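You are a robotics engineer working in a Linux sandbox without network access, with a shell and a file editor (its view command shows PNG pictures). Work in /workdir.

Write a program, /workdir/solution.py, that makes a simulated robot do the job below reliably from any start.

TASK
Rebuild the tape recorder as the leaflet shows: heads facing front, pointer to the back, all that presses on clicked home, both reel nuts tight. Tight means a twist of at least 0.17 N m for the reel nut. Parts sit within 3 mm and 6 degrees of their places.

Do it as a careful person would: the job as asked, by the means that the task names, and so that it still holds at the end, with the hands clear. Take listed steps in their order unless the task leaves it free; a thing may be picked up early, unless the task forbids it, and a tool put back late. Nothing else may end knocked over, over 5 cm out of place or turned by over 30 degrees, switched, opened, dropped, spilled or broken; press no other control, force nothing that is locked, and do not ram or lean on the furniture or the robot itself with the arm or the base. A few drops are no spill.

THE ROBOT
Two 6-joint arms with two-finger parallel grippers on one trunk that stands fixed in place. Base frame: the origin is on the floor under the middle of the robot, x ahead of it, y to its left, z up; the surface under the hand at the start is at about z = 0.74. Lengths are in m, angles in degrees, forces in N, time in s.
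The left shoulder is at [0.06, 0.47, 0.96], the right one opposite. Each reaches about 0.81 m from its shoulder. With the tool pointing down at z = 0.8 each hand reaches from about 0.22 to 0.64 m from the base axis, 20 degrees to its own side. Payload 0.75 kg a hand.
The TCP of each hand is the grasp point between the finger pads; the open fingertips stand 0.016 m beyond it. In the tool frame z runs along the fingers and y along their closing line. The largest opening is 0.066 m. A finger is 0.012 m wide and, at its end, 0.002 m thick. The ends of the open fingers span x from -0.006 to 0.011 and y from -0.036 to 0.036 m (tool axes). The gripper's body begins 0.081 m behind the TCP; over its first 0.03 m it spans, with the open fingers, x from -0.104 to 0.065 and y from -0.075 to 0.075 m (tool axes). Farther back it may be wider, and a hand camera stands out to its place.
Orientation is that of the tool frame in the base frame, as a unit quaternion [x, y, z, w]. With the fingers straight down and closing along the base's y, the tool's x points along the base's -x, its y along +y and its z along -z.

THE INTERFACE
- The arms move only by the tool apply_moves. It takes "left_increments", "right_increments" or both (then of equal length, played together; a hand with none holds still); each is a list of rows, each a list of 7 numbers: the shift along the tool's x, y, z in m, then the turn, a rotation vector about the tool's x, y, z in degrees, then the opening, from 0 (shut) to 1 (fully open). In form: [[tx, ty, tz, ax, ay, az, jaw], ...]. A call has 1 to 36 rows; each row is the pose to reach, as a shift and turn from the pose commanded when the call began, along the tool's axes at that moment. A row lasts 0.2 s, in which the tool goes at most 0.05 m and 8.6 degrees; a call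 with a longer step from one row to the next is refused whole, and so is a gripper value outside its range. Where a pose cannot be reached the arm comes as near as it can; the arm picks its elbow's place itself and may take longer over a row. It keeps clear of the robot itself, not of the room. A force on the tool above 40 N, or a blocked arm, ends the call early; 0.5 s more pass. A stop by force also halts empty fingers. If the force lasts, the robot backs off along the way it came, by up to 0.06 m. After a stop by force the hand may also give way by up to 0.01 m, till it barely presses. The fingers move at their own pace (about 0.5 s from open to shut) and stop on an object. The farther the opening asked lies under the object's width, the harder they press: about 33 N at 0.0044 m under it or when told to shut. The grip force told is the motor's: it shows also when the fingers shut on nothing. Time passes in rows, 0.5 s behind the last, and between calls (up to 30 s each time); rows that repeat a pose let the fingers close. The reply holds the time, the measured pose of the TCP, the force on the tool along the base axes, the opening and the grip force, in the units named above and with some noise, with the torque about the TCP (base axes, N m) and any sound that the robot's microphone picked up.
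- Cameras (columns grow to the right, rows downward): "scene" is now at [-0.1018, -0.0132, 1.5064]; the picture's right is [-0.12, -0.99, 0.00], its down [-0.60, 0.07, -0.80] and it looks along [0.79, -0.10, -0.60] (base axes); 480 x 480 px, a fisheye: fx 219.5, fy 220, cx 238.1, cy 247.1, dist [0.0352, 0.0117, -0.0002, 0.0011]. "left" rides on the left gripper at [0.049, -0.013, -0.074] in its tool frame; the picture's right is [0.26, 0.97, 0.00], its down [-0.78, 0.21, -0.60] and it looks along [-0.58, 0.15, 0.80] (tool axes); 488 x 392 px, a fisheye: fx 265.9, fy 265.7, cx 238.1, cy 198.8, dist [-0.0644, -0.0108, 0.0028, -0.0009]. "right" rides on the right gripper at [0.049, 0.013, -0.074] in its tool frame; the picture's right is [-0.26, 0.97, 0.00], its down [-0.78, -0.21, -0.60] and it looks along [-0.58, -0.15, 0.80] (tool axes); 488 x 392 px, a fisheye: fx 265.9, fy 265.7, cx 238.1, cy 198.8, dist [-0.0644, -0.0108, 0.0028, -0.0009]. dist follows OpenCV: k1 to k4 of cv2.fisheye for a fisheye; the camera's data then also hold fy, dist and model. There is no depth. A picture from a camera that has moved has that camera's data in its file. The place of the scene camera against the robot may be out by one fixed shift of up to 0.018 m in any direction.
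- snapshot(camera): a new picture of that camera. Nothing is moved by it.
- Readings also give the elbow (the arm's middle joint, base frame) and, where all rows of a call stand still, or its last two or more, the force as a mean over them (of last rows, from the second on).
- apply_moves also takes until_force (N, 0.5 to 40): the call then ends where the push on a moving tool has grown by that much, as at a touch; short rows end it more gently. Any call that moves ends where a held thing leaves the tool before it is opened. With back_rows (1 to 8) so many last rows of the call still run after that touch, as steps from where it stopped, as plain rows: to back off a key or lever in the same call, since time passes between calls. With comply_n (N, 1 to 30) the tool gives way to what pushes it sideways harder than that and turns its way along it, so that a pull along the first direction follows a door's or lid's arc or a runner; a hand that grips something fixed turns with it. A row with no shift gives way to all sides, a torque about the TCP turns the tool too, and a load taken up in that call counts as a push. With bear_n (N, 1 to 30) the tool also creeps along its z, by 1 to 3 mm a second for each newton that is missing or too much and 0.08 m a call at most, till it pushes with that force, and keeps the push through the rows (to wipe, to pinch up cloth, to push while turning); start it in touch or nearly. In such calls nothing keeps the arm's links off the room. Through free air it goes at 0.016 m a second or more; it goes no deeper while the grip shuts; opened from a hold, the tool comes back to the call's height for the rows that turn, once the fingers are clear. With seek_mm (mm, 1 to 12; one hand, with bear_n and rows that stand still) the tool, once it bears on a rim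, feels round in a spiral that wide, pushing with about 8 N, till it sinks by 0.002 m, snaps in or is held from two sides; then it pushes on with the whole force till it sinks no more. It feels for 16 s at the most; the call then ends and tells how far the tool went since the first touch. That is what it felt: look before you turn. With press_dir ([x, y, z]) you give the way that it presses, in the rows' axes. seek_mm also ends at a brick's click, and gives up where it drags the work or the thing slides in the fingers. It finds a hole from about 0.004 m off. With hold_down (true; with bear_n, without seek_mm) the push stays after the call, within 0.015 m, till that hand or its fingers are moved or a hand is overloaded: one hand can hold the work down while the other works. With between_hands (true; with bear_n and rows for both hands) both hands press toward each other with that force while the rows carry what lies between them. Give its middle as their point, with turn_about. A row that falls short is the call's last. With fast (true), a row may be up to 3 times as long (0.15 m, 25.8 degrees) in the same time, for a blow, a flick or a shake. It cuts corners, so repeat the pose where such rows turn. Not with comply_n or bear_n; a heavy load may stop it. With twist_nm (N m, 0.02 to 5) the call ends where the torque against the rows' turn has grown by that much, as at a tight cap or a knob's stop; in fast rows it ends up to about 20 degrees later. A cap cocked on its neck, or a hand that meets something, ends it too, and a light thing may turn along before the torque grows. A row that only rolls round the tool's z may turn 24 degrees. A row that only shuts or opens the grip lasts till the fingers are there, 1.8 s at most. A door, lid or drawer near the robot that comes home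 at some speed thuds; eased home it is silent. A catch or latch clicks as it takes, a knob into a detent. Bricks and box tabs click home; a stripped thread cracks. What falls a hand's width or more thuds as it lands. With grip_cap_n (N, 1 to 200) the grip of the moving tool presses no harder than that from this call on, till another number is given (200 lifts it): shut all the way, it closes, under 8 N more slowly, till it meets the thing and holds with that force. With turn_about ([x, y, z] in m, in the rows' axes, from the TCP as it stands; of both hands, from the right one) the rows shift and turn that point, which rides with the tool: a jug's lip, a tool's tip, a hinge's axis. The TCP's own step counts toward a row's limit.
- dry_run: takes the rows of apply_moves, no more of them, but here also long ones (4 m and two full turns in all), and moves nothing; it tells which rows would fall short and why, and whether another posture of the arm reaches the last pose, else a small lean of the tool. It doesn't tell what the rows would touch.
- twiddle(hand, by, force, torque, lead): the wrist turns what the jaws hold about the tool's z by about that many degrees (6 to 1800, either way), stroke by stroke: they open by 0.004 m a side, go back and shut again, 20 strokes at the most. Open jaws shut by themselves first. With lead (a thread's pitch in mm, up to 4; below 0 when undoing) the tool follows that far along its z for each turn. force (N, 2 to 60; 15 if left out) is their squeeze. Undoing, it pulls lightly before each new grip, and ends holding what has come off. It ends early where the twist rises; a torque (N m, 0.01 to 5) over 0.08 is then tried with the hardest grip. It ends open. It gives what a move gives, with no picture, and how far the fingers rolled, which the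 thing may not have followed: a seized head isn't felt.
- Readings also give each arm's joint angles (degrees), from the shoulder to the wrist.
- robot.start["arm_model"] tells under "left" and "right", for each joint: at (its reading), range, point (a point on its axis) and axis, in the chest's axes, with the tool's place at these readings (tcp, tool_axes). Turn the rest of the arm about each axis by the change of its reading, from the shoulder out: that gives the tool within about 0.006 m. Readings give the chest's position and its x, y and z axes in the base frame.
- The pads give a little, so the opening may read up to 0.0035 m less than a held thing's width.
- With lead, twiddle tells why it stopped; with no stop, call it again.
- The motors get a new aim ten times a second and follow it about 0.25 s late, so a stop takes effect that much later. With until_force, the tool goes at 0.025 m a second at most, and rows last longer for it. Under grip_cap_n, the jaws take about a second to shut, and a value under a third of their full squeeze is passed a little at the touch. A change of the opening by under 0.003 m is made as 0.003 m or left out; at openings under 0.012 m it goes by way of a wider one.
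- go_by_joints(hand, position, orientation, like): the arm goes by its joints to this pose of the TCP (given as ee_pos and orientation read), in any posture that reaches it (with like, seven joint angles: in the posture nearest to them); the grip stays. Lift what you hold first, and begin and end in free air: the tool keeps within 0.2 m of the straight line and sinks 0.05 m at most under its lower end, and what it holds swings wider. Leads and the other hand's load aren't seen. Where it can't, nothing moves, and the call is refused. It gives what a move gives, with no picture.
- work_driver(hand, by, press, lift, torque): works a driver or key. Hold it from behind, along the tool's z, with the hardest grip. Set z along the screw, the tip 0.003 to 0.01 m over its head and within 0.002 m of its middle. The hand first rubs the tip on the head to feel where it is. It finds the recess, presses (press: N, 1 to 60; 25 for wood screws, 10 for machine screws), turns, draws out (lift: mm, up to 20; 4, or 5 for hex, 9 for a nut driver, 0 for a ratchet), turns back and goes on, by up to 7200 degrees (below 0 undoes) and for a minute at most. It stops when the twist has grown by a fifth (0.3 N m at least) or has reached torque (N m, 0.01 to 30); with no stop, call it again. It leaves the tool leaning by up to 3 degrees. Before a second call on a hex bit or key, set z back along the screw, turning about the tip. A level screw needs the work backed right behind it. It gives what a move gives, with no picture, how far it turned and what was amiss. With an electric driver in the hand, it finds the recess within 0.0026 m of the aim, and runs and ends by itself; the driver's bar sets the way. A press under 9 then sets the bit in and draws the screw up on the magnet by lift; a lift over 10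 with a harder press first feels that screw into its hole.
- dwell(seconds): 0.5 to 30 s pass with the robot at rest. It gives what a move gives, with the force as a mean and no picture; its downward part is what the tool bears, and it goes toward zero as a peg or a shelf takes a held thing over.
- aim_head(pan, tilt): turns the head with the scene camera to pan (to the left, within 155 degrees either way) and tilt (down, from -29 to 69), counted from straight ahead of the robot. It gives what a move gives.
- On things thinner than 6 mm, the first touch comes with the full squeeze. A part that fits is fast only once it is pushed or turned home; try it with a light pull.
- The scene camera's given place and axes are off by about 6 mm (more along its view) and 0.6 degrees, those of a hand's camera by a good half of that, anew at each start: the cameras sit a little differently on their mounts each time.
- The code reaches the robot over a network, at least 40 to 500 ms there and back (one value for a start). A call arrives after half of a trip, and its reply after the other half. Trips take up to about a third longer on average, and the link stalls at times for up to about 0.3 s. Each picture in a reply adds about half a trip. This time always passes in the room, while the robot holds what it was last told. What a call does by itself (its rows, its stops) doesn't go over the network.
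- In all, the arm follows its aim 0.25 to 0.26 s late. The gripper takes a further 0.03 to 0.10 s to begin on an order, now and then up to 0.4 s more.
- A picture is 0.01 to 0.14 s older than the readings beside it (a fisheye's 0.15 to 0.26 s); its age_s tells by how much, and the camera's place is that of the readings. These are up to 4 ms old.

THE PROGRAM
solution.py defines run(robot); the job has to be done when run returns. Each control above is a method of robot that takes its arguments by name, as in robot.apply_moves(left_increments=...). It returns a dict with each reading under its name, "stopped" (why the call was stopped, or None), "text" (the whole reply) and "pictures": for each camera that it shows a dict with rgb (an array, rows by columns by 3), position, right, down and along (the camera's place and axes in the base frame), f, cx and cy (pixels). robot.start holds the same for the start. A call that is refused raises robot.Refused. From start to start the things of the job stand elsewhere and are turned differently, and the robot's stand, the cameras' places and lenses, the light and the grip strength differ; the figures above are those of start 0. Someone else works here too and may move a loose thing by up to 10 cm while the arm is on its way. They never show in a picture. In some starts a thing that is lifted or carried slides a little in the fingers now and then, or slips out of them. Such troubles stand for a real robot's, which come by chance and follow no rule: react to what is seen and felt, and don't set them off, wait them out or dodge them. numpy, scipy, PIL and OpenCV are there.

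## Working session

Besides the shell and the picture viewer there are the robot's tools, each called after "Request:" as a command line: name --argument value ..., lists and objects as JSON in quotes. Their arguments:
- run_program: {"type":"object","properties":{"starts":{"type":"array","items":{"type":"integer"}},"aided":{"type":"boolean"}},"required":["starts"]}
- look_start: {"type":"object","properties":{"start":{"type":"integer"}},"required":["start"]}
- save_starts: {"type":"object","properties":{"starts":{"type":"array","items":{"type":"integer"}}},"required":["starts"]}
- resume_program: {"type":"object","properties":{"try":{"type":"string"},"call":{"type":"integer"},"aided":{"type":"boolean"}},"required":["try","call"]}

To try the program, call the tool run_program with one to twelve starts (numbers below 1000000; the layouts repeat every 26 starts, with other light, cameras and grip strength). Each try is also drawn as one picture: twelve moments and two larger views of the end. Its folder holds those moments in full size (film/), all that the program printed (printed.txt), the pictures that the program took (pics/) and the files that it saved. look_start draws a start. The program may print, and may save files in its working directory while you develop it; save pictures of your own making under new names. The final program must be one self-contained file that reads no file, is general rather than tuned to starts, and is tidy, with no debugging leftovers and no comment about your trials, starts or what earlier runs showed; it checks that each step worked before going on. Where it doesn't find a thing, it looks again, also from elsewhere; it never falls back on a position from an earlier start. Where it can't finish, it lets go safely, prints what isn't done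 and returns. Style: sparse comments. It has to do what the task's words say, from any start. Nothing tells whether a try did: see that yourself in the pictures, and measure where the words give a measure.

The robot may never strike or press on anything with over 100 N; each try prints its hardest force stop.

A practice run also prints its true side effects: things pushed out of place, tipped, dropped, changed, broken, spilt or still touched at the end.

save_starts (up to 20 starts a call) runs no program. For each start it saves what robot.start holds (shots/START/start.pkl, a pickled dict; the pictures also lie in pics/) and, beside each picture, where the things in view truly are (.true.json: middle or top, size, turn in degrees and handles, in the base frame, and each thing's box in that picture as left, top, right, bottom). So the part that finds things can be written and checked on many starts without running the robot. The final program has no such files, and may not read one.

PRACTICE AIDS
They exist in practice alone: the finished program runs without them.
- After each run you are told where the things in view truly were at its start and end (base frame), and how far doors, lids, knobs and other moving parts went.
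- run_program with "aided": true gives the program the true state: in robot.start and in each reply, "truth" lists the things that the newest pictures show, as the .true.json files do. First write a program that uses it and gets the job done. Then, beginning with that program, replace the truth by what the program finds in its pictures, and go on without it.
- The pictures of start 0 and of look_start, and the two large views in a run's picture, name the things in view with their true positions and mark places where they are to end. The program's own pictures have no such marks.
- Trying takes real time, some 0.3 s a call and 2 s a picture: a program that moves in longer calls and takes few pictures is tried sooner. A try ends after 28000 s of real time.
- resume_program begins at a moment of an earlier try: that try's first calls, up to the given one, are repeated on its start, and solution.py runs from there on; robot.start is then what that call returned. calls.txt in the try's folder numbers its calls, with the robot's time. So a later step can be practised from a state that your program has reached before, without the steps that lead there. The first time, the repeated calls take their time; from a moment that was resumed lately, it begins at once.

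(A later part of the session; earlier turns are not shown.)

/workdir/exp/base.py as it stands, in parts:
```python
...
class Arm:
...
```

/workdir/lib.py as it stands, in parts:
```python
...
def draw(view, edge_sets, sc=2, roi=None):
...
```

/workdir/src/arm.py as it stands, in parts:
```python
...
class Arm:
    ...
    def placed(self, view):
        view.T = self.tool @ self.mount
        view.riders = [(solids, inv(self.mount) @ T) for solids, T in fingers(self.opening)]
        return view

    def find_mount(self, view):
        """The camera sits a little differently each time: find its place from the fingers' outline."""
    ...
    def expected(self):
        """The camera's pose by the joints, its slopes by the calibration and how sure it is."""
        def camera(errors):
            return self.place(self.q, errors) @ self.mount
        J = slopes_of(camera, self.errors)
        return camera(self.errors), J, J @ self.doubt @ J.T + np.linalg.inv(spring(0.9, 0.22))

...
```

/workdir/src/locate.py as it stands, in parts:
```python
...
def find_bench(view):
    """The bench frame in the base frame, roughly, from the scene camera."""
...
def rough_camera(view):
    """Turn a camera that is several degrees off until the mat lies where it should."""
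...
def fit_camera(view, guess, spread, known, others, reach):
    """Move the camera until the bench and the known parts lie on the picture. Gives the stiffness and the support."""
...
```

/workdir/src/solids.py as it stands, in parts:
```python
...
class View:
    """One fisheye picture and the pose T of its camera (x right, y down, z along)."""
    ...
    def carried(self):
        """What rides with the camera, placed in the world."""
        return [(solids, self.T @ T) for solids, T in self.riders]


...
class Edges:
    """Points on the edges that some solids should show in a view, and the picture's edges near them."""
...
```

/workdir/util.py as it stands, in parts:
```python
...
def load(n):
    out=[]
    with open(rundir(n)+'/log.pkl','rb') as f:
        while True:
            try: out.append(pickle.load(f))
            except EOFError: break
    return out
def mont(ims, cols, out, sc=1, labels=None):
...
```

```bash
cd /workdir && cat src/geom.py src/solids.py src/models.py
```

```text
import time

import cv2
import numpy as np
from scipy import ndimage
from scipy.spatial.transform import Rotation

MM = 1e-3
DEG = np.pi / 180
X, Y, Z = np.eye(3)


# ---------------------------------------------------------------- poses

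def unit(v):
    return v / np.maximum(np.linalg.norm(v, axis=-1, keepdims=True), 1e-12)


def wrap(a):
    return (a + np.pi) % (2 * np.pi) - np.pi


def turn(v):
    return cv2.Rodrigues(np.asarray(v, float))[0]


def turn_vector(R):
    return Rotation.from_matrix(R).as_rotvec()


def pose(p=(0, 0, 0), R=None):
    T = np.eye(4)
    T[:3, 3] = p
    if R is not None:
        T[:3, :3] = R
    return T


def inv(T):
    return pose(-T[:3, :3].T @ T[:3, 3], T[:3, :3].T)


def apply(T, p):
    return np.asarray(p) @ T[:3, :3].T + T[:3, 3]


def shifted(T, d):
    return pose(T[:3, 3] + d, T[:3, :3])


def nudged(T, d):
    """T shifted by d[:3] and turned about its own origin by d[3:], both in the outer axes."""
    return pose(T[:3, 3] + d[:3], turn(d[3:]) @ T[:3, :3])


def gap(A, B):
    """The nudge that takes A to B."""
    return np.r_[B[:3, 3] - A[:3, 3], turn_vector(B[:3, :3] @ A[:3, :3].T)]


def angle(a, b):
    return np.arccos(np.clip(unit(a) @ unit(b), -1, 1))


# ---------------------------------------------------------------- shapes

class Solid:
    """A convex solid between two rings of points, given in mm."""

    def __init__(self, low, high, colour, top=None, shiny=False, trust=1.0):
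        low, high = np.asarray(low, float) * MM, np.asarray(high, float) * MM
        n = len(low)
        i, j = np.arange(n), np.roll(np.arange(n), -1)
        self.points = np.vstack([low, high])
        self.middle = self.points.mean(0)
        self.radius = np.linalg.norm(self.points - self.middle, axis=1).max()
        normals = unit(np.vstack([np.cross(high[j] - low, high - low[j]) * 1e6,
                                  np.cross(low, low[j]).sum(0) * 1e6, np.cross(high, high[j]).sum(0) * 1e6]))
        centres = np.vstack([(low + low[j] + high + high[j]) / 4, low.mean(0), high.mean(0)])
        self.normals = normals * np.sign(((centres - self.middle) * normals).sum(1))[:, None]
        self.offsets = (self.normals * centres).sum(1)
        self.ends = np.vstack([np.c_[i, j], np.c_[i, j] + n, np.c_[j, j + n]])
        self.faces = np.vstack([np.c_[i, i * 0 + n], np.c_[i, i * 0 + n + 1], np.c_[i, j]])
        self.sharp = (self.normals[self.faces[:, 0]] * self.normals[self.faces[:, 1]]).sum(1) < 0.85
        self.colours = np.array([colour] * (n + 1) + [colour if top is None else top], float)
        self.shiny, self.trust = shiny, trust


def ring(x, y, r, z, n, phase=0.0):
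    a = phase + np.arange(n) * 2 * np.pi / n
    return np.c_[x + r * np.cos(a), y + r * np.sin(a), np.full(n, z)]


def round_bar(x, y, r, z0, z1, colour, r1=None, n=None, **kw):
    n = n or (16 if r < 5 else 24 if r < 15 else 48)
    k = 1 + (np.pi / n) ** 2 / 3
    return Solid(ring(x, y, r * k, z0, n), ring(x, y, (r1 or r) * k, z1, n), colour, **kw)


def prism(outline, z0, z1, colour, **kw):
    return Solid([(*p, z0) for p in outline], [(*p, z1) for p in outline], colour, **kw)


def box(x0, x1, y0, y1, z0, z1, colour, **kw):
    return prism([(x0, y0), (x1, y0), (x1, y1), (x0, y1)], z0, z1, colour, **kw)


def cast(origin, rays, placed):
    """Depth, colour, gloss and owner (index into placed, -1 for none) of what each ray meets first."""
    depth, owner = np.full(len(rays), np.inf), np.full(len(rays), -1)
    colour, shiny = np.zeros((len(rays), 3)), np.zeros(len(rays), bool)
    for k, (solids, T) in enumerate(placed):
        o, d = (origin - T[:3, 3]) @ T[:3, :3], rays @ T[:3, :3]
        for s in solids:
            m = s.middle - o
            far = m @ m - s.radius ** 2
            near = np.flatnonzero(d @ m > np.sqrt(far)) if far > 0 else np.arange(len(d))
            if not len(near):
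                continue
            rate = d[near] @ s.normals.T
            rate[np.abs(rate) < 1e-9] = 1e-9
            t = (s.offsets - s.normals @ o) / rate
            entry = np.where(rate < 0, t, -np.inf)
            face, t0 = entry.argmax(1), entry.max(1)
            hit = (t0 > 0) & (t0 < np.where(rate > 0, t, np.inf).min(1)) & (t0 < depth[near])
            near, face = near[hit], face[hit]
            depth[near], owner[near], shiny[near] = t0[hit], k, s.shiny
            colour[near] = s.colours[face] * (0.65 + 0.35 * np.maximum(s.normals[face] @ T[2, :3], -0.5))[:, None]
    return depth, colour, shiny, owner


# ---------------------------------------------------------------- pictures

class View:
    """One fisheye picture and the pose T of its camera (x right, y down, z along)."""

    def __init__(self, picture):
        self.image = cv2.GaussianBlur(picture['rgb'].astype(np.float32), (0, 0), 0.5)
        self.f = np.array([picture['f'], picture['fy']])
        self.c = np.array([picture['cx'], picture['cy']])
        self.k = np.r_[np.asarray(picture['dist'])[::-1], 1.0]
        u, _, vt = np.linalg.svd(np.c_[picture['right'], picture['down'], picture['along']])
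        self.T = pose(picture['position'], u @ vt)
        self.riders = []

    def project(self, points, T=None):
        T = self.T if T is None else T
        p = (points - T[:3, 3]) @ T[:3, :3]
        r = np.hypot(p[..., 0], p[..., 1]) + 1e-12
        t = np.arctan2(r, p[..., 2])
        d = np.where(t < 1.4, t * np.polyval(self.k, t * t), t * 5)
        return p[..., :2] * (d / r)[..., None] * self.f + self.c

    def rays(self, uv):
        m = (np.asarray(uv, float) - self.c) / self.f
        d = np.linalg.norm(m, axis=-1) + 1e-12
        table = np.linspace(0, 1.4, 700)
        t = np.interp(d, table * np.polyval(self.k, table ** 2), table)
        return np.concatenate([m * (np.sin(t) / d)[..., None], np.cos(t)[..., None]], -1) @ self.T[:3, :3].T

    def inside(self, uv, margin=3):
        h, w = self.image.shape[:2]
        u, v = uv[..., 0], uv[..., 1]
        return ((u > margin) & (u < w - 1 - margin) & (v > margin) & (v < h - 1 - margin)
                & (np.linalg.norm(uv - self.c, axis=-1) < self.f[0] * LENS_CIRCLE - margin))

    def sample(self, uv):
        flat = np.asarray(uv, np.float32).reshape(-1, uv.shape[-2], 2)
        out = cv2.remap(self.image, flat[..., 0], flat[..., 1], cv2.INTER_LINEAR, borderMode=cv2.BORDER_REPLICATE)
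        return out.reshape(*uv.shape[:-1], 3)

    def carried(self):
        """What rides with the camera, placed in the world."""
        return [(solids, self.T @ T) for solids, T in self.riders]


LENS_CIRCLE = 1.0


class Edges:
    """Points on the edges that some solids should show in a view, and the picture's edges near them."""

    def __init__(self, view, sought, others, reach, spacing=3.0):
        self.view = view
        eye = view.T[:3, 3]
        a, b, trust, source = [], [], [], []
        for k, (solids, T) in enumerate(sought):
            o = (eye - T[:3, 3]) @ T[:3, :3]
            for j, s in enumerate(solids):
                front = (s.normals @ o > s.offsets)[s.faces]
                shown = np.flatnonzero(((front[:, 0] != front[:, 1]) | (front[:, 0] & s.sharp)) & (s.trust > 0))
                ends = apply(T, s.points)[s.ends[shown]]
                a.append(ends[:, 0]), b.append(ends[:, 1]), trust.append(np.full(len(shown), s.trust))
                source.append(np.c_[shown * 0 + k, shown * 0 + j, shown])
        a, b, trust, source = (np.concatenate(v) for v in (a, b, trust, source))
        along = unit(b - a)
        nearest = a + along * np.clip(((eye - a) * along).sum(1), 0, np.linalg.norm(b - a, axis=1))[:, None]
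        pixels = np.linalg.norm(b - a, axis=1) / np.linalg.norm(nearest - eye, axis=1) * view.f[0]
        count = np.clip(np.ceil(pixels / spacing), 1, 400).astype(int)
        e = np.repeat(np.arange(len(a)), count)
        part = (np.arange(len(e)) - np.repeat(np.cumsum(count) - count, count) + 0.5) / count[e]
        points = a[e] + (b - a)[e] * part[:, None]
        uv = view.project(points)
        step = (view.project(points + along[e] * 1e-4) - uv) * 1e4 * (np.linalg.norm(b - a, axis=1) / count)[e, None]
        keep = view.inside(uv)
        e, part, points, uv, step = e[keep], part[keep], points[keep], uv[keep], step[keep]
        normal = unit(step[:, ::-1] * [1, -1])
        n = len(uv)
        rays = view.rays(np.vstack([uv, uv - 1.2 * normal, uv + 1.2 * normal]))
        depth, colour, shiny, owner = cast(eye, rays, sought + others)
        depth, shiny, owner = depth.reshape(3, n), shiny.reshape(3, n), owner.reshape(3, n)
        distance = np.linalg.norm(points - eye, axis=1)
        change = colour[2 * n:] - colour[n:2 * n]
        vague = shiny[1:].any(0) | (owner[1:] < 0).any(0)
        hidden = (depth[0] < distance - 0.0012) | ((owner[1:] >= len(sought)) & (depth[1:] < distance - 0.01)).any(0)
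        flush = np.abs(depth[1] - depth[2]) < 0.004 if np.isfinite(depth).all() else \
            np.abs(np.nan_to_num(depth[1], posinf=9) - np.nan_to_num(depth[2], posinf=9)) < 0.004
        contrast = np.linalg.norm(change, axis=1)
        keep = ~hidden & ((contrast > 12) | (vague & ~flush))
        self.points, self.uv, self.normal = points[keep], uv[keep], normal[keep]
        self.source, self.part = source[e][keep], part[keep]
        self.weight = (trust[e] * np.minimum(np.linalg.norm(step, axis=1) / 3, 1) * np.where(vague, 0.5, 1))[keep]
        self.change, self.vague = change[keep], vague[keep]
        self.search(reach)

    def search(self, reach):
        if not len(self.uv):
            self.offset = self.strength = np.zeros((0, 1))
            return
        s = np.arange(-reach - 2, reach + 3.0)
        line = self.uv[:, None] + s[:, None] * self.normal[:, None]
        side = self.normal[:, None, ::-1] * [0.8, -0.8]
        profile = (self.view.sample(line) + self.view.sample(line + side) + self.view.sample(line - side)) / 3
        slope = (profile[:, 2:] - profile[:, :-2]) / 2
        r = np.where(self.vague[:, None], np.linalg.norm(slope, axis=2), (slope * unit(self.change)[:, None]).sum(2))
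        before, peak, after = r[:, :-2], r[:, 1:-1], r[:, 2:]
        found = (peak > before) & (peak >= after) & (peak > 2.5) & self.view.inside(line[:, 2:-2], 2)
        self.offset = s[2:-2] + np.clip(0.5 * (after - before) / np.maximum(2 * peak - before - after, 1e-6), -1, 1)
        due = np.where(self.vague, 20, np.clip(0.2 * np.linalg.norm(self.change, axis=1), 6, 30))
        self.strength = np.where(found, np.minimum(peak / due[:, None], 1) ** 2, 0)

    def pull(self, moved, width):
        """For points moved along their normals: where the nearby picture edges lie, and how much they count."""
        w = self.strength * np.exp(-0.5 * ((self.offset - moved[:, None]) / width) ** 2)
        total = w.sum(1)
        return (w * self.offset).sum(1) / (total + 1e-9), self.weight * total / (total + 0.1)

    def support(self, width=1.0):
        """The weight of the edges that the picture bears out."""
        return float(self.weight @ (self.strength * np.exp(-0.5 * (self.offset / width) ** 2)).max(1, initial=0))

    def slopes(self, pivot):
        """Pixels along the normal for a nudge of the points about the pivot."""
        g = np.stack([((self.view.project(self.points + 1e-5 * d) - self.uv) * self.normal).sum(1) for d in np.eye(3)], 1)
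        return np.c_[g, np.cross(self.points - pivot, g)] * 1e5


def best_nudge(edge_sets, pivot, stiffness, home, widths):
    """The nudge about the pivot that lays the edges on the pictures, held toward `home` by `stiffness`."""
    slopes = [e.slopes(pivot) for e in edge_sets]
    d = np.zeros(6)
    for width in widths:
        H, g = stiffness.copy(), stiffness @ home
        for e, J in zip(edge_sets, slopes):
            aim, w = e.pull(J @ d, width)
            w = w / max(1.0, (width / 2) ** 2)
            H += J.T @ (J * w[:, None])
            g += J.T @ (w * aim)
        d = np.linalg.solve(H, g)
    return d, H


def spring(shift, twist, axes=np.eye(3)):
    """Stiffness for spreads in mm and degrees along the given axes."""
    K = np.zeros((6, 6))
    K[:3, :3] = axes @ np.diag(np.ones(3) / (np.asarray(shift) * MM) ** 2) @ axes.T
    K[3:, 3:] = axes @ np.diag(np.ones(3) / (np.asarray(twist) * DEG) ** 2) @ axes.T
    return K


# ---------------------------------------------------------------- the bench, in mm

# The bench frame has its origin on the mat under the middle of the deck, x away from the robot.
DECK = 68.0
TABLE = -11.0
MAT = (-197.7, 138.0, -388.5, 388.5)
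BLOCK = 9.7
HEAD_X, HEAD_Y = -49.0, (38.0, 8.0, -22.0)
COVER_AT = (-52.0, 8.0)
POSTS = ((-30.0, 116.0), (-30.0, -116.0), (-68.0, -80.0))
SHAFT = (-86.1, 112.0)
SPINDLES = ((52.2, 68.0), (52.2, -68.0))

BLACK, DARK, GREY, STEEL = (28, 27, 25), (50, 46, 45), (100, 93, 88), (150, 142, 128)
CREAM, WHITE, TEAL, BRASS = (238, 222, 182), (242, 236, 222), (72, 140, 135), (170, 130, 40)
RED, BLUE = (210, 60, 50), (80, 110, 195)


def recorder():
    d = DECK
    s = [box(-110, 110, -140, 140, d - 1, d, CREAM), box(-115, 115, -145, 145, 3, d - 1, DARK, trust=0),
         box(-63.9, -39.5, -35.2, 51.1, d, d + BLOCK, (135, 132, 116)),
         box(-106, -80.3, -16.5, 32.5, d, d + 4.5, DARK), box(-103.3, -83, -14.1, 30.1, d + 4.5, d + 4.8, WHITE),
         round_bar(-49.4, -80, 5.8, d, d + 5.8, DARK), round_bar(-49.4, -80, 2.6, d, d + 27.7, STEEL, shiny=True),
         Solid(ring(*SHAFT, 7.1, d, 6), ring(*SHAFT, 7.1, d + 2.9, 6), BRASS, shiny=True),
         round_bar(*SHAFT, 2.9, d, d + 12.6, BRASS, shiny=True)]
    for y, colour in zip(HEAD_Y, ((75, 68, 62), RED, BLUE)):
        s += [round_bar(HEAD_X, y + k, 1.6, d + BLOCK, d + BLOCK + 0.03, BLACK) for k in (-4.5, 4.5)]
        s.append(box(-69.9, -66.1, y - 8, y + 8, d, d + 0.03, colour))
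    steps = [(p, 3.8, 23, 2.9, 35.2) for p in SPINDLES] + [(p, 5.8, 12.2, 2.9, 33.9) for p in POSTS]
    steps += [((COVER_AT[0], COVER_AT[1] + k), 4.7, 18.7, 2.4, 26.9) for k in (-52.1, 52.1)]
    for p, r0, z0, r1, z1 in steps:
        s += [round_bar(*p, r0, d, d + z0, STEEL, shiny=True), round_bar(*p, r1, d + z0, d + z1, STEEL, shiny=True)]
    return s + [round_bar(*p, 9.9, d, d + 0.8, DARK) for p in SPINDLES]


BENCH = recorder() + [
    box(*MAT, TABLE, 0, (150, 130, 100), top=TEAL), box(-228, 500, -700, 700, -40, TABLE, (178, 166, 156), trust=0),
    box(-195.2, -178.9, -42.3, 42.3, 0, 0.05, WHITE), box(-66.3, -42.1, 238.5, 343, 0, 8, WHITE, trust=0.3)]


def finger(s):
    """The finger on the tool's side s, with the gripper shut."""
    def section(z, x0, x1, y0, y1):
        return [(x0, s * y0, z), (x1, s * y0, z), (x1, s * y1, z), (x0, s * y1, z)]
    tip, waist = section(16, -0.65, 9.24, -0.11, 1.67), section(-37.9, -20.31, 19.7, 5.4, 25.72)
    lobe = [ring(17.96, -49.5, 9.88, s * y, 20)[:, [0, 2, 1]] for y in (7.3, 26.58)]
    return [Solid(tip, waist, BLACK), Solid(waist, section(-55.9, -26.88, 21, 7.24, 27.7), BLACK),
            Solid(*lobe, BLACK, trust=0.5),
            Solid(section(-55.9, -26, 25, 8, 27), section(-85, -26, 25, 9, 27), BLACK, trust=0)]


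FINGERS = (finger(1), finger(-1))
JAW = 0.066


def fingers(opening):
    return [(FINGERS[0], pose([0, opening / 2, 0])), (FINGERS[1], pose([0, -opening / 2, 0]))]
```

```bash
cd /workdir && cat src/arm.py src/locate.py src/dev.py lib.py util.py t_loc.py exp/base.py
```

```text
# ---------------------------------------------------------------- arms

UPPER_ARM, ELBOW_KINK, FOREARM, HAND = np.hypot(0.3, 0.06), np.arctan2(0.06, 0.3), 0.3, 0.1997
JOINT_LOW = np.array([-170, -95, 30, -168, 16, -168]) * DEG
JOINT_HIGH = np.array([170, 66, 160, 168, 120, 168]) * DEG


def about_z(a):
    return np.array([[np.cos(a), -np.sin(a), 0], [np.sin(a), np.cos(a), 0], [0, 0, 1]])


def about_y(a):
    return np.array([[np.cos(a), 0, np.sin(a)], [0, 1, 0], [-np.sin(a), 0, np.cos(a)]])


def slopes_of(function, x):
    """How the pose function(x) is nudged by each entry of x."""
    T = function(x)
    return np.stack([gap(T, function(x + 1e-5 * e)) for e in np.eye(len(x))], 1) * 1e5


class Arm:
    """One arm: its readings, its calibration against the bench and the slack of its joints."""

    def __init__(self, robot, name, bench):
        self.robot, self.name, self.side = robot, name, 1 if name == 'left' else -1
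        self.shoulder = np.array(robot.start['arm_model'][name]['point'][1]) + robot.start['chest position']
        self.base = inv(bench)
        # Six joint offsets, then a nudge of the whole arm about its shoulder.
        self.errors = np.zeros(12)
        self.doubt = np.diag(np.r_[np.array([1.5, 1.5, 1.5, 4, 4, 4]) * DEG, np.array([20, 20, 8]) * MM,
                                   np.array([0.3, 0.3, 1.5]) * DEG] ** 2)
        self.drift = np.zeros(6)
        self.slack = np.array([0.3, 0.75, 0.6, 0.3, 0.15, 0.4]) * DEG
        self.sag = np.array([0, -1.1, -0.45, 0, -0.1, 0]) * DEG
        self.jaw, self.held = 1.0, None
        self.read(robot.start)
        self.aim = self.chain(self.q + self.sag)
        self.told_mount = inv(self.chain(self.q)) @ View(robot.start['pictures'][name]).T
        self.mount = self.told_mount.copy()

    def chain(self, q, links=False):
        """The tool in the base frame, as the motors tell it."""
        swing = about_z(-self.side * q[0])
        elbow = self.shoulder + swing @ about_y(q[1] + ELBOW_KINK)[:, 2] * UPPER_ARM
        fore = swing @ about_y(q[1] + q[2])
        wrist = elbow + fore[:, 2] * FOREARM
        R = fore @ about_z(-self.side * q[3]) @ about_y(q[4]) @ about_z(-self.side * q[5])
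        return (elbow, wrist) if links else pose(wrist + R[:, 2] * HAND, R)

    def stand(self, errors):
        return self.base @ nudged(pose(self.shoulder), errors[6:]) @ pose(-self.shoulder)

    def place(self, q, errors=None):
        """The tool on the bench at joint readings q."""
        errors = self.errors if errors is None else errors
        return self.stand(errors) @ self.chain(q + errors[:6])

    @property
    def tool(self):
        return nudged(self.place(self.q), self.drift)

    def joints(self, tools):
        """Joint readings that put the tool at these poses; nan where they are out of reach."""
        T = inv(self.stand(self.errors)) @ np.asarray(tools)
        R = T[..., :3, :3]
        d = T[..., :3, 3] - R[..., 2] * HAND - self.shoulder
        heading, flat = np.arctan2(d[..., 1], d[..., 0]), np.hypot(d[..., 0], d[..., 1])
        c = ((d * d).sum(-1) - UPPER_ARM ** 2 - FOREARM ** 2) / (2 * UPPER_ARM * FOREARM)
        bend = np.arccos(np.where(np.abs(c) < 1, c, np.nan))
        lift = np.arctan2(flat, d[..., 2]) - np.arctan2(FOREARM * np.sin(bend), UPPER_ARM + FOREARM * np.cos(bend))
        ch, sh, cp, sp = np.cos(heading), np.sin(heading), np.cos(lift + bend), np.sin(lift + bend)
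        M = np.stack([np.stack([ch * cp, sh * cp, -sp], -1), np.stack([-sh, ch, 0 * ch], -1),
                      np.stack([ch * sp, sh * sp, cp], -1)], -2) @ R
        q = np.stack([-self.side * heading, lift - ELBOW_KINK, bend + ELBOW_KINK,
                      -self.side * np.arctan2(M[..., 1, 2], M[..., 0, 2]), np.arccos(np.clip(M[..., 2, 2], -1, 1)),
                      -self.side * np.arctan2(M[..., 2, 1], -M[..., 2, 0])], -1)
        return wrap(q - self.errors[:6])

    def reaches(self, tools):
        q = self.joints(tools)
        return ((q > JOINT_LOW) & (q < JOINT_HIGH)).all(-1)

    def match(self, q, T):
        """Sharpen the rounded joint readings q with the finer tool reading T."""
        J = slopes_of(self.chain, q) * np.repeat([1 / 0.05 / MM, 1 / 0.04 / DEG], 3)[:, None]
        miss = gap(self.chain(q), T) * np.repeat([1 / 0.05 / MM, 1 / 0.04 / DEG], 3)
        return q + np.linalg.solve(J.T @ J + np.eye(6) / (0.3 * DEG) ** 2, J.T @ miss)

    def read(self, reply):
        n = self.name
        T = pose(reply[n + '_ee_pos'], Rotation.from_quat(reply[n + '_orientation']).as_matrix())
        self.q = self.match(np.array(reply[n + '_joint angles'])[[0, 1, 3, 4, 5, 6]] * DEG, T)
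        self.opening, self.squeeze = reply[n + '_opening'], reply[n + '_gripper_force']
        self.force = self.base[:3, :3] @ reply.get(n + '_mean force', reply[n + '_wrist_force'])
        self.torque = self.base[:3, :3] @ reply[n + '_torque']
        self.reply = reply

    def send(self, aims, jaws, **options):
        """Command these tool poses (base frame); steps that are too long are divided."""
        path, last = [], self.aim
        for T, jaw in zip(aims, jaws):
            d = gap(last, T)
            n = int(max(np.linalg.norm(d[:3]) / 0.047, np.linalg.norm(d[3:]) / (8.2 * DEG))) + 1
            path += [(nudged(last, d * (i + 1) / n), jaw) for i in range(n)]
            last = T
        for i in range(0, len(path), 36):
            steps = [(inv(self.aim) @ T, jaw) for T, jaw in path[i:i + 36]]
            rows = [[*S[:3, 3], *(turn_vector(S[:3, :3]) / DEG), jaw] for S, jaw in steps]
            self.read(self.robot.apply_moves(**{self.name + '_increments': np.round(rows, 6).tolist()}, **options))
            self.aim, self.jaw = path[i:i + 36][-1]
            if self.reply['stopped'] or 'out of reach' in self.reply['text']:
                self.aim = self.chain(self.q + self.sag)
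                return False
        return True

    def follow(self, path, jaw=None, rest=1, **options):
        """Go through these joint readings, leading each joint by its slack."""
        path = np.asarray(path)
        steps = np.diff(np.vstack([self.q, path]), axis=0)
        lead = np.clip(steps / (0.03 * DEG), -1, 1)
        aims = [self.chain(q) for q in path + self.sag + lead * self.slack]
        aims += aims[-1:] * rest
        before = self.q
        done = self.send(aims, [self.jaw if jaw is None else jaw] * len(aims), **options)
        if done and not options:
            last_leg = self.q - (before if len(path) < 4 else path[-4])
            sliding = (np.abs(lead[-1]) == 1) & (last_leg * lead[-1] > 0.08 * DEG)
            self.sag += np.where(sliding, path[-1] - self.q, 0)
        return done

    def line(self, T, step=0.025):
        """Joint readings along the straight way to T, slowing down toward its end."""
        start = self.tool
        d = gap(start, T)
        n = int(max(np.linalg.norm(d[:3]) / step, np.linalg.norm(d[3:]) / (7 * DEG))) + 1
        parts = np.arange(1, n + 1) / n
        if np.linalg.norm(d[:3]) / n > 0.008:
            parts = np.r_[parts[:-1], 1 - 0.3 / n, 1]
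        return self.joints([nudged(nudged(start, d * p), -self.drift) for p in parts])

    def go(self, T, step=0.025, **options):
        path = self.line(T, step)
        if np.isnan(path).any():
            raise Trouble('%s hand cannot reach' % self.name)
        return self.follow(path, **options)

    def picture(self):
        view = View(self.robot.snapshot(camera=self.name)['pictures'][self.name])
        self.q = self.match(self.q, view.T @ inv(self.told_mount))
        return self.placed(view)

    def placed(self, view):
        view.T = self.tool @ self.mount
        view.riders = [(solids, inv(self.mount) @ T) for solids, T in fingers(self.opening)]
        return view

    def find_mount(self, view):
        """The camera sits a little differently each time: find its place from the fingers' outline."""
        view.T = self.mount
        for reach, widths in ((30, (18, 12)), (20, (10, 7)), (12, (6, 4)), (6, (3, 2)), (4, (1.5, 1))):
            edges = Edges(view, fingers(self.opening), [], reach)
            d, _ = best_nudge([edges], view.T[:3, 3], spring(3, 0.25), -gap(view.T, self.told_mount), widths)
            view.T = nudged(view.T, -d)
        self.mount = view.T

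    def expected(self):
        """The camera's pose by the joints, its slopes by the calibration and how sure it is."""
        def camera(errors):
            return self.place(self.q, errors) @ self.mount
        J = slopes_of(camera, self.errors)
        return camera(self.errors), J, J @ self.doubt @ J.T + np.linalg.inv(spring(0.9, 0.22))

    def learn(self, camera, gained):
        """Take in a camera pose fitted under the expected one; `gained` is the picture's share of the stiffness."""
        guess, J, spread = self.expected()
        gain = self.doubt @ J.T @ np.linalg.inv(spread)
        self.errors = self.errors + gain @ gap(guess, camera)
        self.doubt = self.doubt - gain @ (spread - np.linalg.inv(np.linalg.inv(spread) + gained)) @ gain.T
        self.doubt += np.diag(np.r_[np.full(6, 0.01 * DEG), np.full(3, 0.05 * MM), np.zeros(3)] ** 2)
        self.drift = gap(self.place(self.q), camera @ inv(self.mount))


class Trouble(Exception):
    """A step did not work as planned."""


# ---------------------------------------------------------------- finding the bench

def mat_colour(rgb):
    """From 0 to 1: how much a colour is that of the teal mat."""
    r, g, b = np.moveaxis(rgb + 12, -1, 0)
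    return np.clip((np.minimum(g, b * 1.12) / r - 1.12) / 0.2, 0, 1)


def mat_samples(eye, hiders=()):
    """Points in and round the mat, with +1 where the eye should see the mat and -1 where not."""
    x, y = np.meshgrid(np.arange(-0.25, 0.2, 0.012), np.arange(-0.45, 0.45, 0.012))
    points = np.c_[x.ravel(), y.ravel(), np.zeros(x.size)]
    rays = unit(points - eye)
    on_mat = mat_colour(cast(eye, rays, [(BENCH, np.eye(4))])[1]) > 0.5
    free = cast(eye, rays, list(hiders))[3] < 0
    return points[free], np.where(on_mat, 1.0, -1.0)[free]


def mat_agreement(view, teal, points, signs, cameras):
    scores = []
    for T in cameras:
        uv = view.project(points, T)
        seen = view.inside(uv)
        u, v = uv[seen].round().astype(int).T
        scores.append(teal[v, u] @ signs[seen])
    return np.array(scores)


def find_bench(view):
    """The bench frame in the base frame, roughly, from the scene camera."""
    teal = cv2.GaussianBlur(mat_colour(view.image), (0, 0), 1.5) - 0.3
    best = np.array([0.5, 0.0, 0.0])
    for span, n in (((0.2, 0.3, 0.0), (11, 15, 1)), ((0.04, 0.04, 0.3), (5, 5, 9)), ((0.02, 0.02, 0.06), (7, 7, 7))):
        grid = np.stack(np.meshgrid(*[np.linspace(-s, s, k) for s, k in zip(span, n)]), -1).reshape(-1, 3) + best
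        frames = [pose([x, y, 0.751], about_z(a)) for x, y, a in np.vstack([best, grid])]
        points, signs = mat_samples((inv(frames[0]) @ view.T)[:3, 3])
        best = grid[mat_agreement(view, teal, points, signs, [inv(F) @ view.T for F in frames[1:]]).argmax()]
    return pose([*best[:2], 0.751], about_z(best[2]))


def rough_camera(view):
    """Turn a camera that is several degrees off until the mat lies where it should."""
    h, w = view.image.shape[:2]
    uv = np.stack(np.meshgrid(np.arange(0, w, 4), np.arange(0, h, 4)), -1)
    free = cast(view.T[:3, 3], view.rays(uv.reshape(-1, 2)), view.carried())[3].reshape(uv.shape[:2]) < 0
    teal = cv2.GaussianBlur(mat_colour(view.image) - 0.4, (0, 0), 2) * cv2.resize(free.astype(np.float32), (w, h))
    points, signs = mat_samples(view.T[:3, 3])
    for span in (7.5, 2.5):
        steps = np.linspace(-span, span, 7) * DEG
        turns = np.stack(np.meshgrid(steps, steps, steps), -1).reshape(-1, 3)
        cameras = [nudged(view.T, np.r_[0, 0, 0, t]) for t in turns]
        view.T = cameras[mat_agreement(view, teal, points, signs, cameras).argmax()]


def fit_camera(view, guess, spread, known, others, reach):
    """Move the camera until the bench and the known parts lie on the picture. Gives the stiffness and the support."""
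    stiffness = np.linalg.inv(spread)
    while True:
        edges = Edges(view, [(BENCH, np.eye(4))] + known, others + view.carried(), reach)
        d, H = best_nudge([edges], view.T[:3, 3], stiffness, -gap(view.T, guess), reach * np.array([0.5, 0.35, 0.25]))
        view.T = nudged(view.T, -d)
        if reach <= 4:
            edges.offset = edges.offset - (edges.slopes(view.T[:3, 3]) @ d)[:, None]
            view.edges = edges
            return H - stiffness, edges.support() / max(edges.weight.sum(), 20)
        reach = max(4, int(reach * 0.55))


def locate(arm, view, known=(), others=()):
    """Fix the camera's place from the picture and let the arm learn from it."""
    guess, _, spread = arm.expected()
    unsure = np.sqrt(np.trace(spread[3:, 3:])) * view.f[0]
    before = view.T
    for wide in (unsure > 8, True):
        view.T = before
        if wide:
            rough_camera(view)
        reach = 24 if wide else int(np.clip(3 * unsure, 7, 24))
        gained, support = fit_camera(view, guess, spread, list(known), list(others), reach)
        if support > 0.5:
            arm.learn(view.T, gained)
            return support
    view.T = before
    return 0.0


# ---- development logging wrapper ----
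import pickle as _pickle, time as _time, traceback as _tb, sys as _sys


class _Logged:
    def __init__(self, robot):
        self._r = robot
        self.start = robot.start
        self.Refused = robot.Refused
        self._f = open('log.pkl', 'wb')
        self.n = 0
        self.note('start', {}, robot.start)

    def note(self, name, kw, res):
        _pickle.dump((self.n, name, kw, res), self._f)
        self._f.flush()

    def __getattr__(self, name):
        def call(**kw):
            try:
                res = getattr(self._r, name)(**kw)
            except self.Refused as e:
                self.note('refused ' + name, kw, str(e))
                raise
            self.n += 1
            self.note(name, kw, res)
            return res
        return call


_run = run


def run(robot):
    global DEV
    DEV = _Logged(robot)
    out, _sys.stdout = _sys.stdout, open('out.txt', 'w', buffering=1)
    t0, c0 = _time.time(), _time.process_time()
    try:
        _run(DEV)
    except Exception:
        _tb.print_exc(file=_sys.stdout)
        print(_tb.format_exc()[-600:], file=out)
    _sys.stdout = out
    print('real %.0f cpu %.0f calls %d' % (_time.time() - t0, _time.process_time() - c0, DEV.n))
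import re
for _f in ['geom','solids','models','arm','locate']: exec(open(f'/workdir/src/{_f}.py').read())
from util import *
np.set_printoptions(precision=2,suppress=True,linewidth=200)
def draw(view, edge_sets, sc=2, roi=None):
    im=cv2.resize(np.clip(view.image,0,255).astype(np.uint8),None,fx=sc,fy=sc,interpolation=cv2.INTER_CUBIC)
    for e in edge_sets:
        ok=(e.strength*np.exp(-.5*e.offset**2)).max(1,initial=0)
        for p,o in zip(e.uv,ok):
            q=(p+.5)*sc-.5
            cv2.circle(im,(int(q[0]*16),int(q[1]*16)),12,(0,255,0) if o>.4 else (255,0,255),-1,cv2.LINE_AA,4)
    if roi is not None:
        x,y,r=roi; im=cv2.getRectSubPix(im,(int(2*r*sc),int(2*r*sc)),(float(x*sc),float(y*sc)))
    return im[::-1,::-1]
def render(view, placed):
    h,w=view.image.shape[:2]
    uv=np.stack(np.meshgrid(np.arange(w),np.arange(h)),-1).reshape(-1,2)
    return cast(view.T[:3,3],view.rays(uv),placed)[1].reshape(h,w,3).clip(0,255).astype(np.uint8)
def views(run):
    out={};last=None
    for n,name,kw,res in load(run):
        if isinstance(res,dict) and 't' in res: last=res
        if isinstance(res,dict):
            for c,p in res.get('pictures',{}).items():
                v=View(p);v.name=c;v.read=last;v.T0=v.T.copy();v.truth=res.get('truth');v.n=n
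                if c!='scene': v.tool=pose(last[c+'_ee_pos'],Rotation.from_quat(last[c+'_orientation']).as_matrix());v.open=last[c+'_opening']
                out[n if n else c]=v
    return out
import pickle, glob, numpy as np, cv2
def rundir(n): return glob.glob('/workdir/runs/%03d_*' % n)[0]
def load(n):
    out=[]
    with open(rundir(n)+'/log.pkl','rb') as f:
        while True:
            try: out.append(pickle.load(f))
            except EOFError: break
    return out
def mont(ims, cols, out, sc=1, labels=None):
    L=[]
    for i,a in enumerate(ims):
        if sc!=1: a=cv2.resize(a,None,fx=sc,fy=sc,interpolation=cv2.INTER_CUBIC if sc>1 else cv2.INTER_AREA)
        a=np.ascontiguousarray(a).copy()
        if labels is not None: cv2.putText(a,str(labels[i]),(3,14),0,0.5,(255,255,0),1)
        L.append(a)
    H=max(a.shape[0] for a in L);W=max(a.shape[1] for a in L)
    rows=(len(L)+cols-1)//cols
    M=np.zeros((rows*H,cols*W,3),np.uint8)
    for i,a in enumerate(L): M[i//cols*H:i//cols*H+a.shape[0],i%cols*W:i%cols*W+a.shape[1]]=a
    cv2.imwrite(out,M[...,::-1])
from lib import *
import time, json
class R: pass
for k in range(20):
    S=pickle.load(open(f'shots/{k}/start.pkl','rb'));r=R();r.start=S
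    red=[t for t in json.load(open(f'shots/{k}/pics/000_scene.true.json'))['things'] if t['name']=='red tape reel'][0]['centre']
    t=time.time();B=find_bench(View(S['pictures']['scene']))
    print(k,(B[:2,3]-np.array(red[:2])+[.0655,.318])*1000,'%.1f'%(turn_vector(B[:3,:3])[2]/DEG),end=' ')
    for h in('left','right'):
        a=Arm(r,h,B);v=View(S['pictures'][h]);a.find_mount(v);a.placed(v);T0=v.T.copy();s=locate(a,v)
        print('| %.2f'%s,(gap(T0,v.T)/np.repeat([MM,DEG],3)).round(1),end=' ')
    print('%.1fs'%(time.time()-t))
import numpy as np
from scipy.spatial.transform import Rotation as Rot

def tool(yaw=0, pitch=0, roll=0):
    return Rot.from_euler('ZYX', [yaw, pitch, roll], degrees=True) * Rot.from_quat([0, 1, 0, 0])

class Arm:
    def __init__(s, robot, h):
        s.r, s.h = robot, h
        s.last = robot.start
        s.p = np.array(s.last[h + '_ee_pos']); s.R = Rot.from_quat(s.last[h + '_orientation'])
        s.jaw = 1.0
    def joints(s, p, R):
        s.last = s.r.go_by_joints(hand=s.h, position=list(p), orientation=list(R.as_quat()))
        s.p, s.R = np.array(p, float), R
    def go(s, p, R=None, jaw=None, hold=1, step=0.03, **kw):
        R = s.R if R is None else R
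        if jaw is not None: s.jaw = jaw
        d = s.R.inv().apply(np.array(p) - s.p); rv = (s.R.inv() * R).as_rotvec(degrees=True)
        n = int(max(np.linalg.norm(d) / step, np.linalg.norm(rv) / 7)) + 1
        rows = [list(d * (i + 1) / n) + list(rv * (i + 1) / n) + [s.jaw] for i in range(n)]
        rows += [rows[-1]] * hold
        s.last = s.r.apply_moves(**{s.h + '_increments': rows}, **kw)
        s.p, s.R = np.array(p, float), R
        s.r.note('cmd', {}, (s.h, s.p, s.R.as_matrix()))
        if s.last['stopped']: print('STOP', s.last['stopped'])
        return s.last
    def snap(s):
        return s.r.snapshot(camera=s.h)
```

View /workdir/start0/pics/000_scene.png

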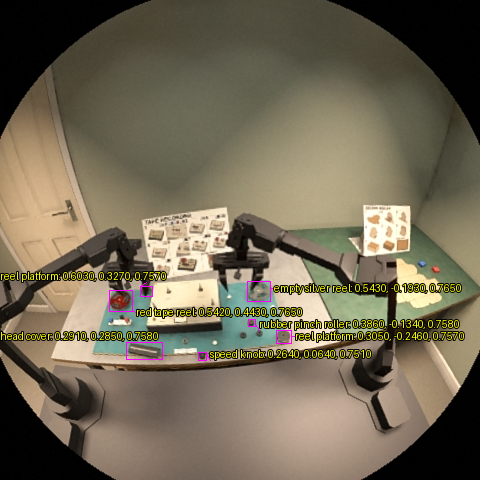

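```bash
cd /workdir && python t_loc.py; ls runs/003_start0/pics | head -50; cat shots/0/pics/000_scene.true.json | head -c 2500
```

```text
0 [-3.17 10.24] 0.0 | 0.74 [ 2.3 10.3 -0.   3.9  0.2 -0.4] | 0.71 [-1.4  7.4  6.9  3.4  3.7 -2. ] 0.7s
1 [29.17 18.33] -1.1 | 0.00 [0. 0. 0. 0. 0. 0.] | 0.84 [32.3 22.1  4.3 -1.6  1.8 -2.1] 0.9s
2 [-14.17   4.52] 0.0 | 0.60 [-15.5   2.4   0.2  -2.2   0.8   1.7] | 0.00 [0. 0. 0. 0. 0. 0.] 0.9s
3 [13.5   2.14] 0.0 | 0.00 [0. 0. 0. 0. 0. 0.] | 0.00 [0. 0. 0. 0. 0. 0.] 1.1s
4 [19.17 18.33] 0.0 | 0.56 [19.8 13.2 -0.7  2.2 -3.1  0.1] | 0.00 [0. 0. 0. 0. 0. 0.] 0.9s
5 [ 12.5  -17.38] 0.0 | 0.72 [ 11.5 -14.6   3.9  -1.7   0.9  -3.2] | 0.00 [0. 0. 0. 0. 0. 0.] 0.9s
6 [25.83 11.19] 1.1 | 0.81 [26.   6.   4.5 -1.   0.5  2.1] | 0.00 [0. 0. 0. 0. 0. 0.] 0.9s
7 [12.5  17.86] 0.0 | 0.00 [0. 0. 0. 0. 0. 0.] | 0.00 [0. 0. 0. 0. 0. 0.] 1.1s
8 [-17.5   10.24] 0.0 | 0.00 [0. 0. 0. 0. 0. 0.] | 0.64 [-18.9  16.9   4.8   2.3   0.2  -2.6] 0.9s
9 [ -7.5  -18.81] 0.0 | 0.00 [0. 0. 0. 0. 0. 0.] | 0.76 [ -3.8 -20.1   2.6  -1.    1.2   0.3] 0.9s
10 [-19.83   4.52] 0.0 | 0.62 [-15.8   6.9   0.1   0.6   1.6   2.3] | 0.00 [0. 0. 0. 0. 0. 0.] 0.9s
11 [ 0.17 10.71] 0.0 | 0.00 [0. 0. 0. 0. 0. 0.] | 0.00 [0. 0. 0. 0. 0. 0.] 1.1s
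12 [-7.5  12.14] 0.0 | 0.00 [0. 0. 0. 0. 0. 0.] | 0.00 [0. 0. 0. 0. 0. 0.] 1.1s
13 [-0.83 -2.62] 0.0 | 0.00 [0. 0. 0. 0. 0. 0.] | 0.00 [0. 0. 0. 0. 0. 0.] 1.0s
14 [5.83 4.52] 0.0 | 0.00 [0. 0. 0. 0. 0. 0.] | 0.00 [0. 0. 0. 0. 0. 0.] 1.0s
15 [ 9.17 18.33] 0.0 | 0.00 [0. 0. 0. 0. 0. 0.] | 0.66 [13.3 24.1  3.6  0.5  0.7 -3.6] 0.9s
16 [-4.17  4.05] 0.0 | 0.54 [ 1.1 12.   2.5  1.5  1.7 -2.5] | 0.84 [ 0.6 -0.3  8.   1.6  3.4  0.2] 0.6s
17 [ 3.5 26.9] 0.0 | 0.73 [ 7.9 28.6  3.5 -0.2  1.9  2.7] | 0.83 [10.4 24.2  4.7 -1.8  2.6 -3.1] 0.6s
18 [-9.83 -9.29] 0.0 | 0.00 [0. 0. 0. 0. 0. 0.] | 0.62 [ -8.7 -12.2   3.1   1.1   1.5  -0.2] 0.8s
19 [-9.83 -4.52] 1.1 | 0.77 [-10.   -3.6   1.4   0.1   1.6  -0.3] | 0.89 [-7.1 -1.6 -2.8 -2.6 -3.8  2.1] 0.7s
000_left.json
000_left.png
000_right.json
000_right.png
000_scene.json
000_scene.png
003_left.json
003_left.png
006_left.json
006_left.png
008_left.json
008_left.png
010_left.json
010_left.png
012_left.json
012_left.png
015_left.json
015_left.png
017_left.json
017_left.png
020_left.json
020_left.png
022_right.json
022_right.png
023_scene.json
023_scene.png
{"time_s": 0.0, "things": [{"name": "guide roller", "centre": [0.326, 0.126, 0.758], "size": [0.019, 0.019, 0.014], "yaw": 139.0, "tilt": 0, "foot_top_z": [0.751, 0.765]}, {"name": "guide roller", "centre": [0.378, -0.23, 0.758], "size": [0.019, 0.019, 0.014], "yaw": 173.0, "tilt": 0, "foot_top_z": [0.751, 0.765]}, {"name": "rubber pinch roller", "centre": [0.386, -0.134, 0.758], "size": [0.025, 0.025, 0.014], "yaw": -13.0, "tilt": 0, "foot_top_z": [0.751, 0.765], "box": [248, 319, 255, 326]}, {"name": "reel platform", "centre": [0.603, 0.327, 0.757], "size": [0.054, 0.053, 0.012], "yaw": -5.0, "tilt": 0, "foot_top_z": [0.751, 0.763], "box": [140, 286, 152, 296]}, {"name": "reel platform",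 "centre": [0.305, -0.246, 0.757], "size": [0.054, 0.053, 0.012], "yaw": -42.0, "tilt": 0, "foot_top_z": [0.751, 0.763], "box": [276, 330, 291, 343]}, {"name": "red tape reel", "centre": [0.542, 0.443, 0.765], "size": [0.101, 0.101, 0.011], "yaw": -110.0, "tilt": 0, "foot_top_z": [0.76, 0.771], "box": [109, 290, 132, 311]}, {"name": "empty silver reel", "centre": [0.543, -0.193, 0.765], "size": [0.101, 0.101, 0.011], "yaw": -70.0, "tilt": 0, "foot_top_z": [0.76, 0.771], "box": [247, 281, 270, 301]}, {"name": "black erase head", "centre": [0.447, 0.417, 0.759], "size": [0.016, 0.019, 0.027], "yaw": 32.0, "tilt": 90, "foot_top_z": [0.751, 0.767]}, {"name": "red record head", "centre": [0.422, 0.377, 0.766], "size": [0.016, 0.019, 0.027], "yaw": -90.0, "tilt": 0, "foot_top_z": [0.752, 0.779]}, {"name": "blue play head", "centre": [0.422, 0.453, 0.766], "size": [0.016, 0.019, 0.027], "yaw": -90.0, "tilt": 0, "foot_top_z": [0.752, 0.779]}, {"name": "head cover", "centre": [0.291, 0.285, 0.758], "size": [0.124, 0.038, 0.015], "yaw": -101.0, "tilt": 0, "foot_top_z": [0.751, 0.766], "box": [126, 342, 162, 359]}, {"name": "roller cap", "centre": [0.527, -0.061, 0.756], "size": [0.015, 0.015, 0.011], "yaw": 76.0, "tilt": 0, "foot_top_z": [0.751, 0.762]}, {"name": "roller cap", "centre": [0.311, 0.014, 0.756], "size": [0.015, 0.015, 0.011], "yaw": -33.0, "tilt": 0, "foot_top_z": [0.751, 0.762]}, {"name": "roller cap", "centre": [0.448, -0.236, 0.756], "size": [0.015, 0.015, 0.011], "yaw": -58.0, "tilt": 0, "foot_top_z": [0.751, 0.762]}, {"name": "speed knob", "centre": [0.264, 0.064, 0.751], "size": [0.022, 0.022, 0.018], "yaw": 87.0, "tilt": 90, "foot_top_z": [0.738, 0.764], "box": [198, 352, 206, 360]}, {"name": "reel nut", "centre": [0.332, -0.095, 0.758], "size": [0.023, 0.023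, 
```

```bash
cd /workdir && cat > t_loc2.py <<'EOF'
from lib import *
import time, json
class R: pass
ims=[];labs=[]
for k in (3,7,11,13):
    S=pickle.load(open(f'shots/{k}/start.pkl','rb'));r=R();r.start=S
    B=find_bench(View(S['pictures']['scene']))
    for h in('left','right'):
        a=Arm(r,h,B);v=View(S['pictures'][h]);a.find_mount(v);a.placed(v)
        guess,_,spread=a.expected()
        rough_camera(v)
        ims.append(draw(v,[Edges(v,[(BENCH,np.eye(4))],v.carried(),4)],1));labs.append(f'{k}{h} rough')
        g,s=fit_camera(v,guess,spread,[],[],24)
        ims.append(draw(v,[Edges(v,[(BENCH,np.eye(4))],v.carried(),4)],1));labs.append('%.2f'%s)
mont(ims,4,'v/a.png',1,labs)
EOF
python t_loc2.py
```

```text
(no output)
```

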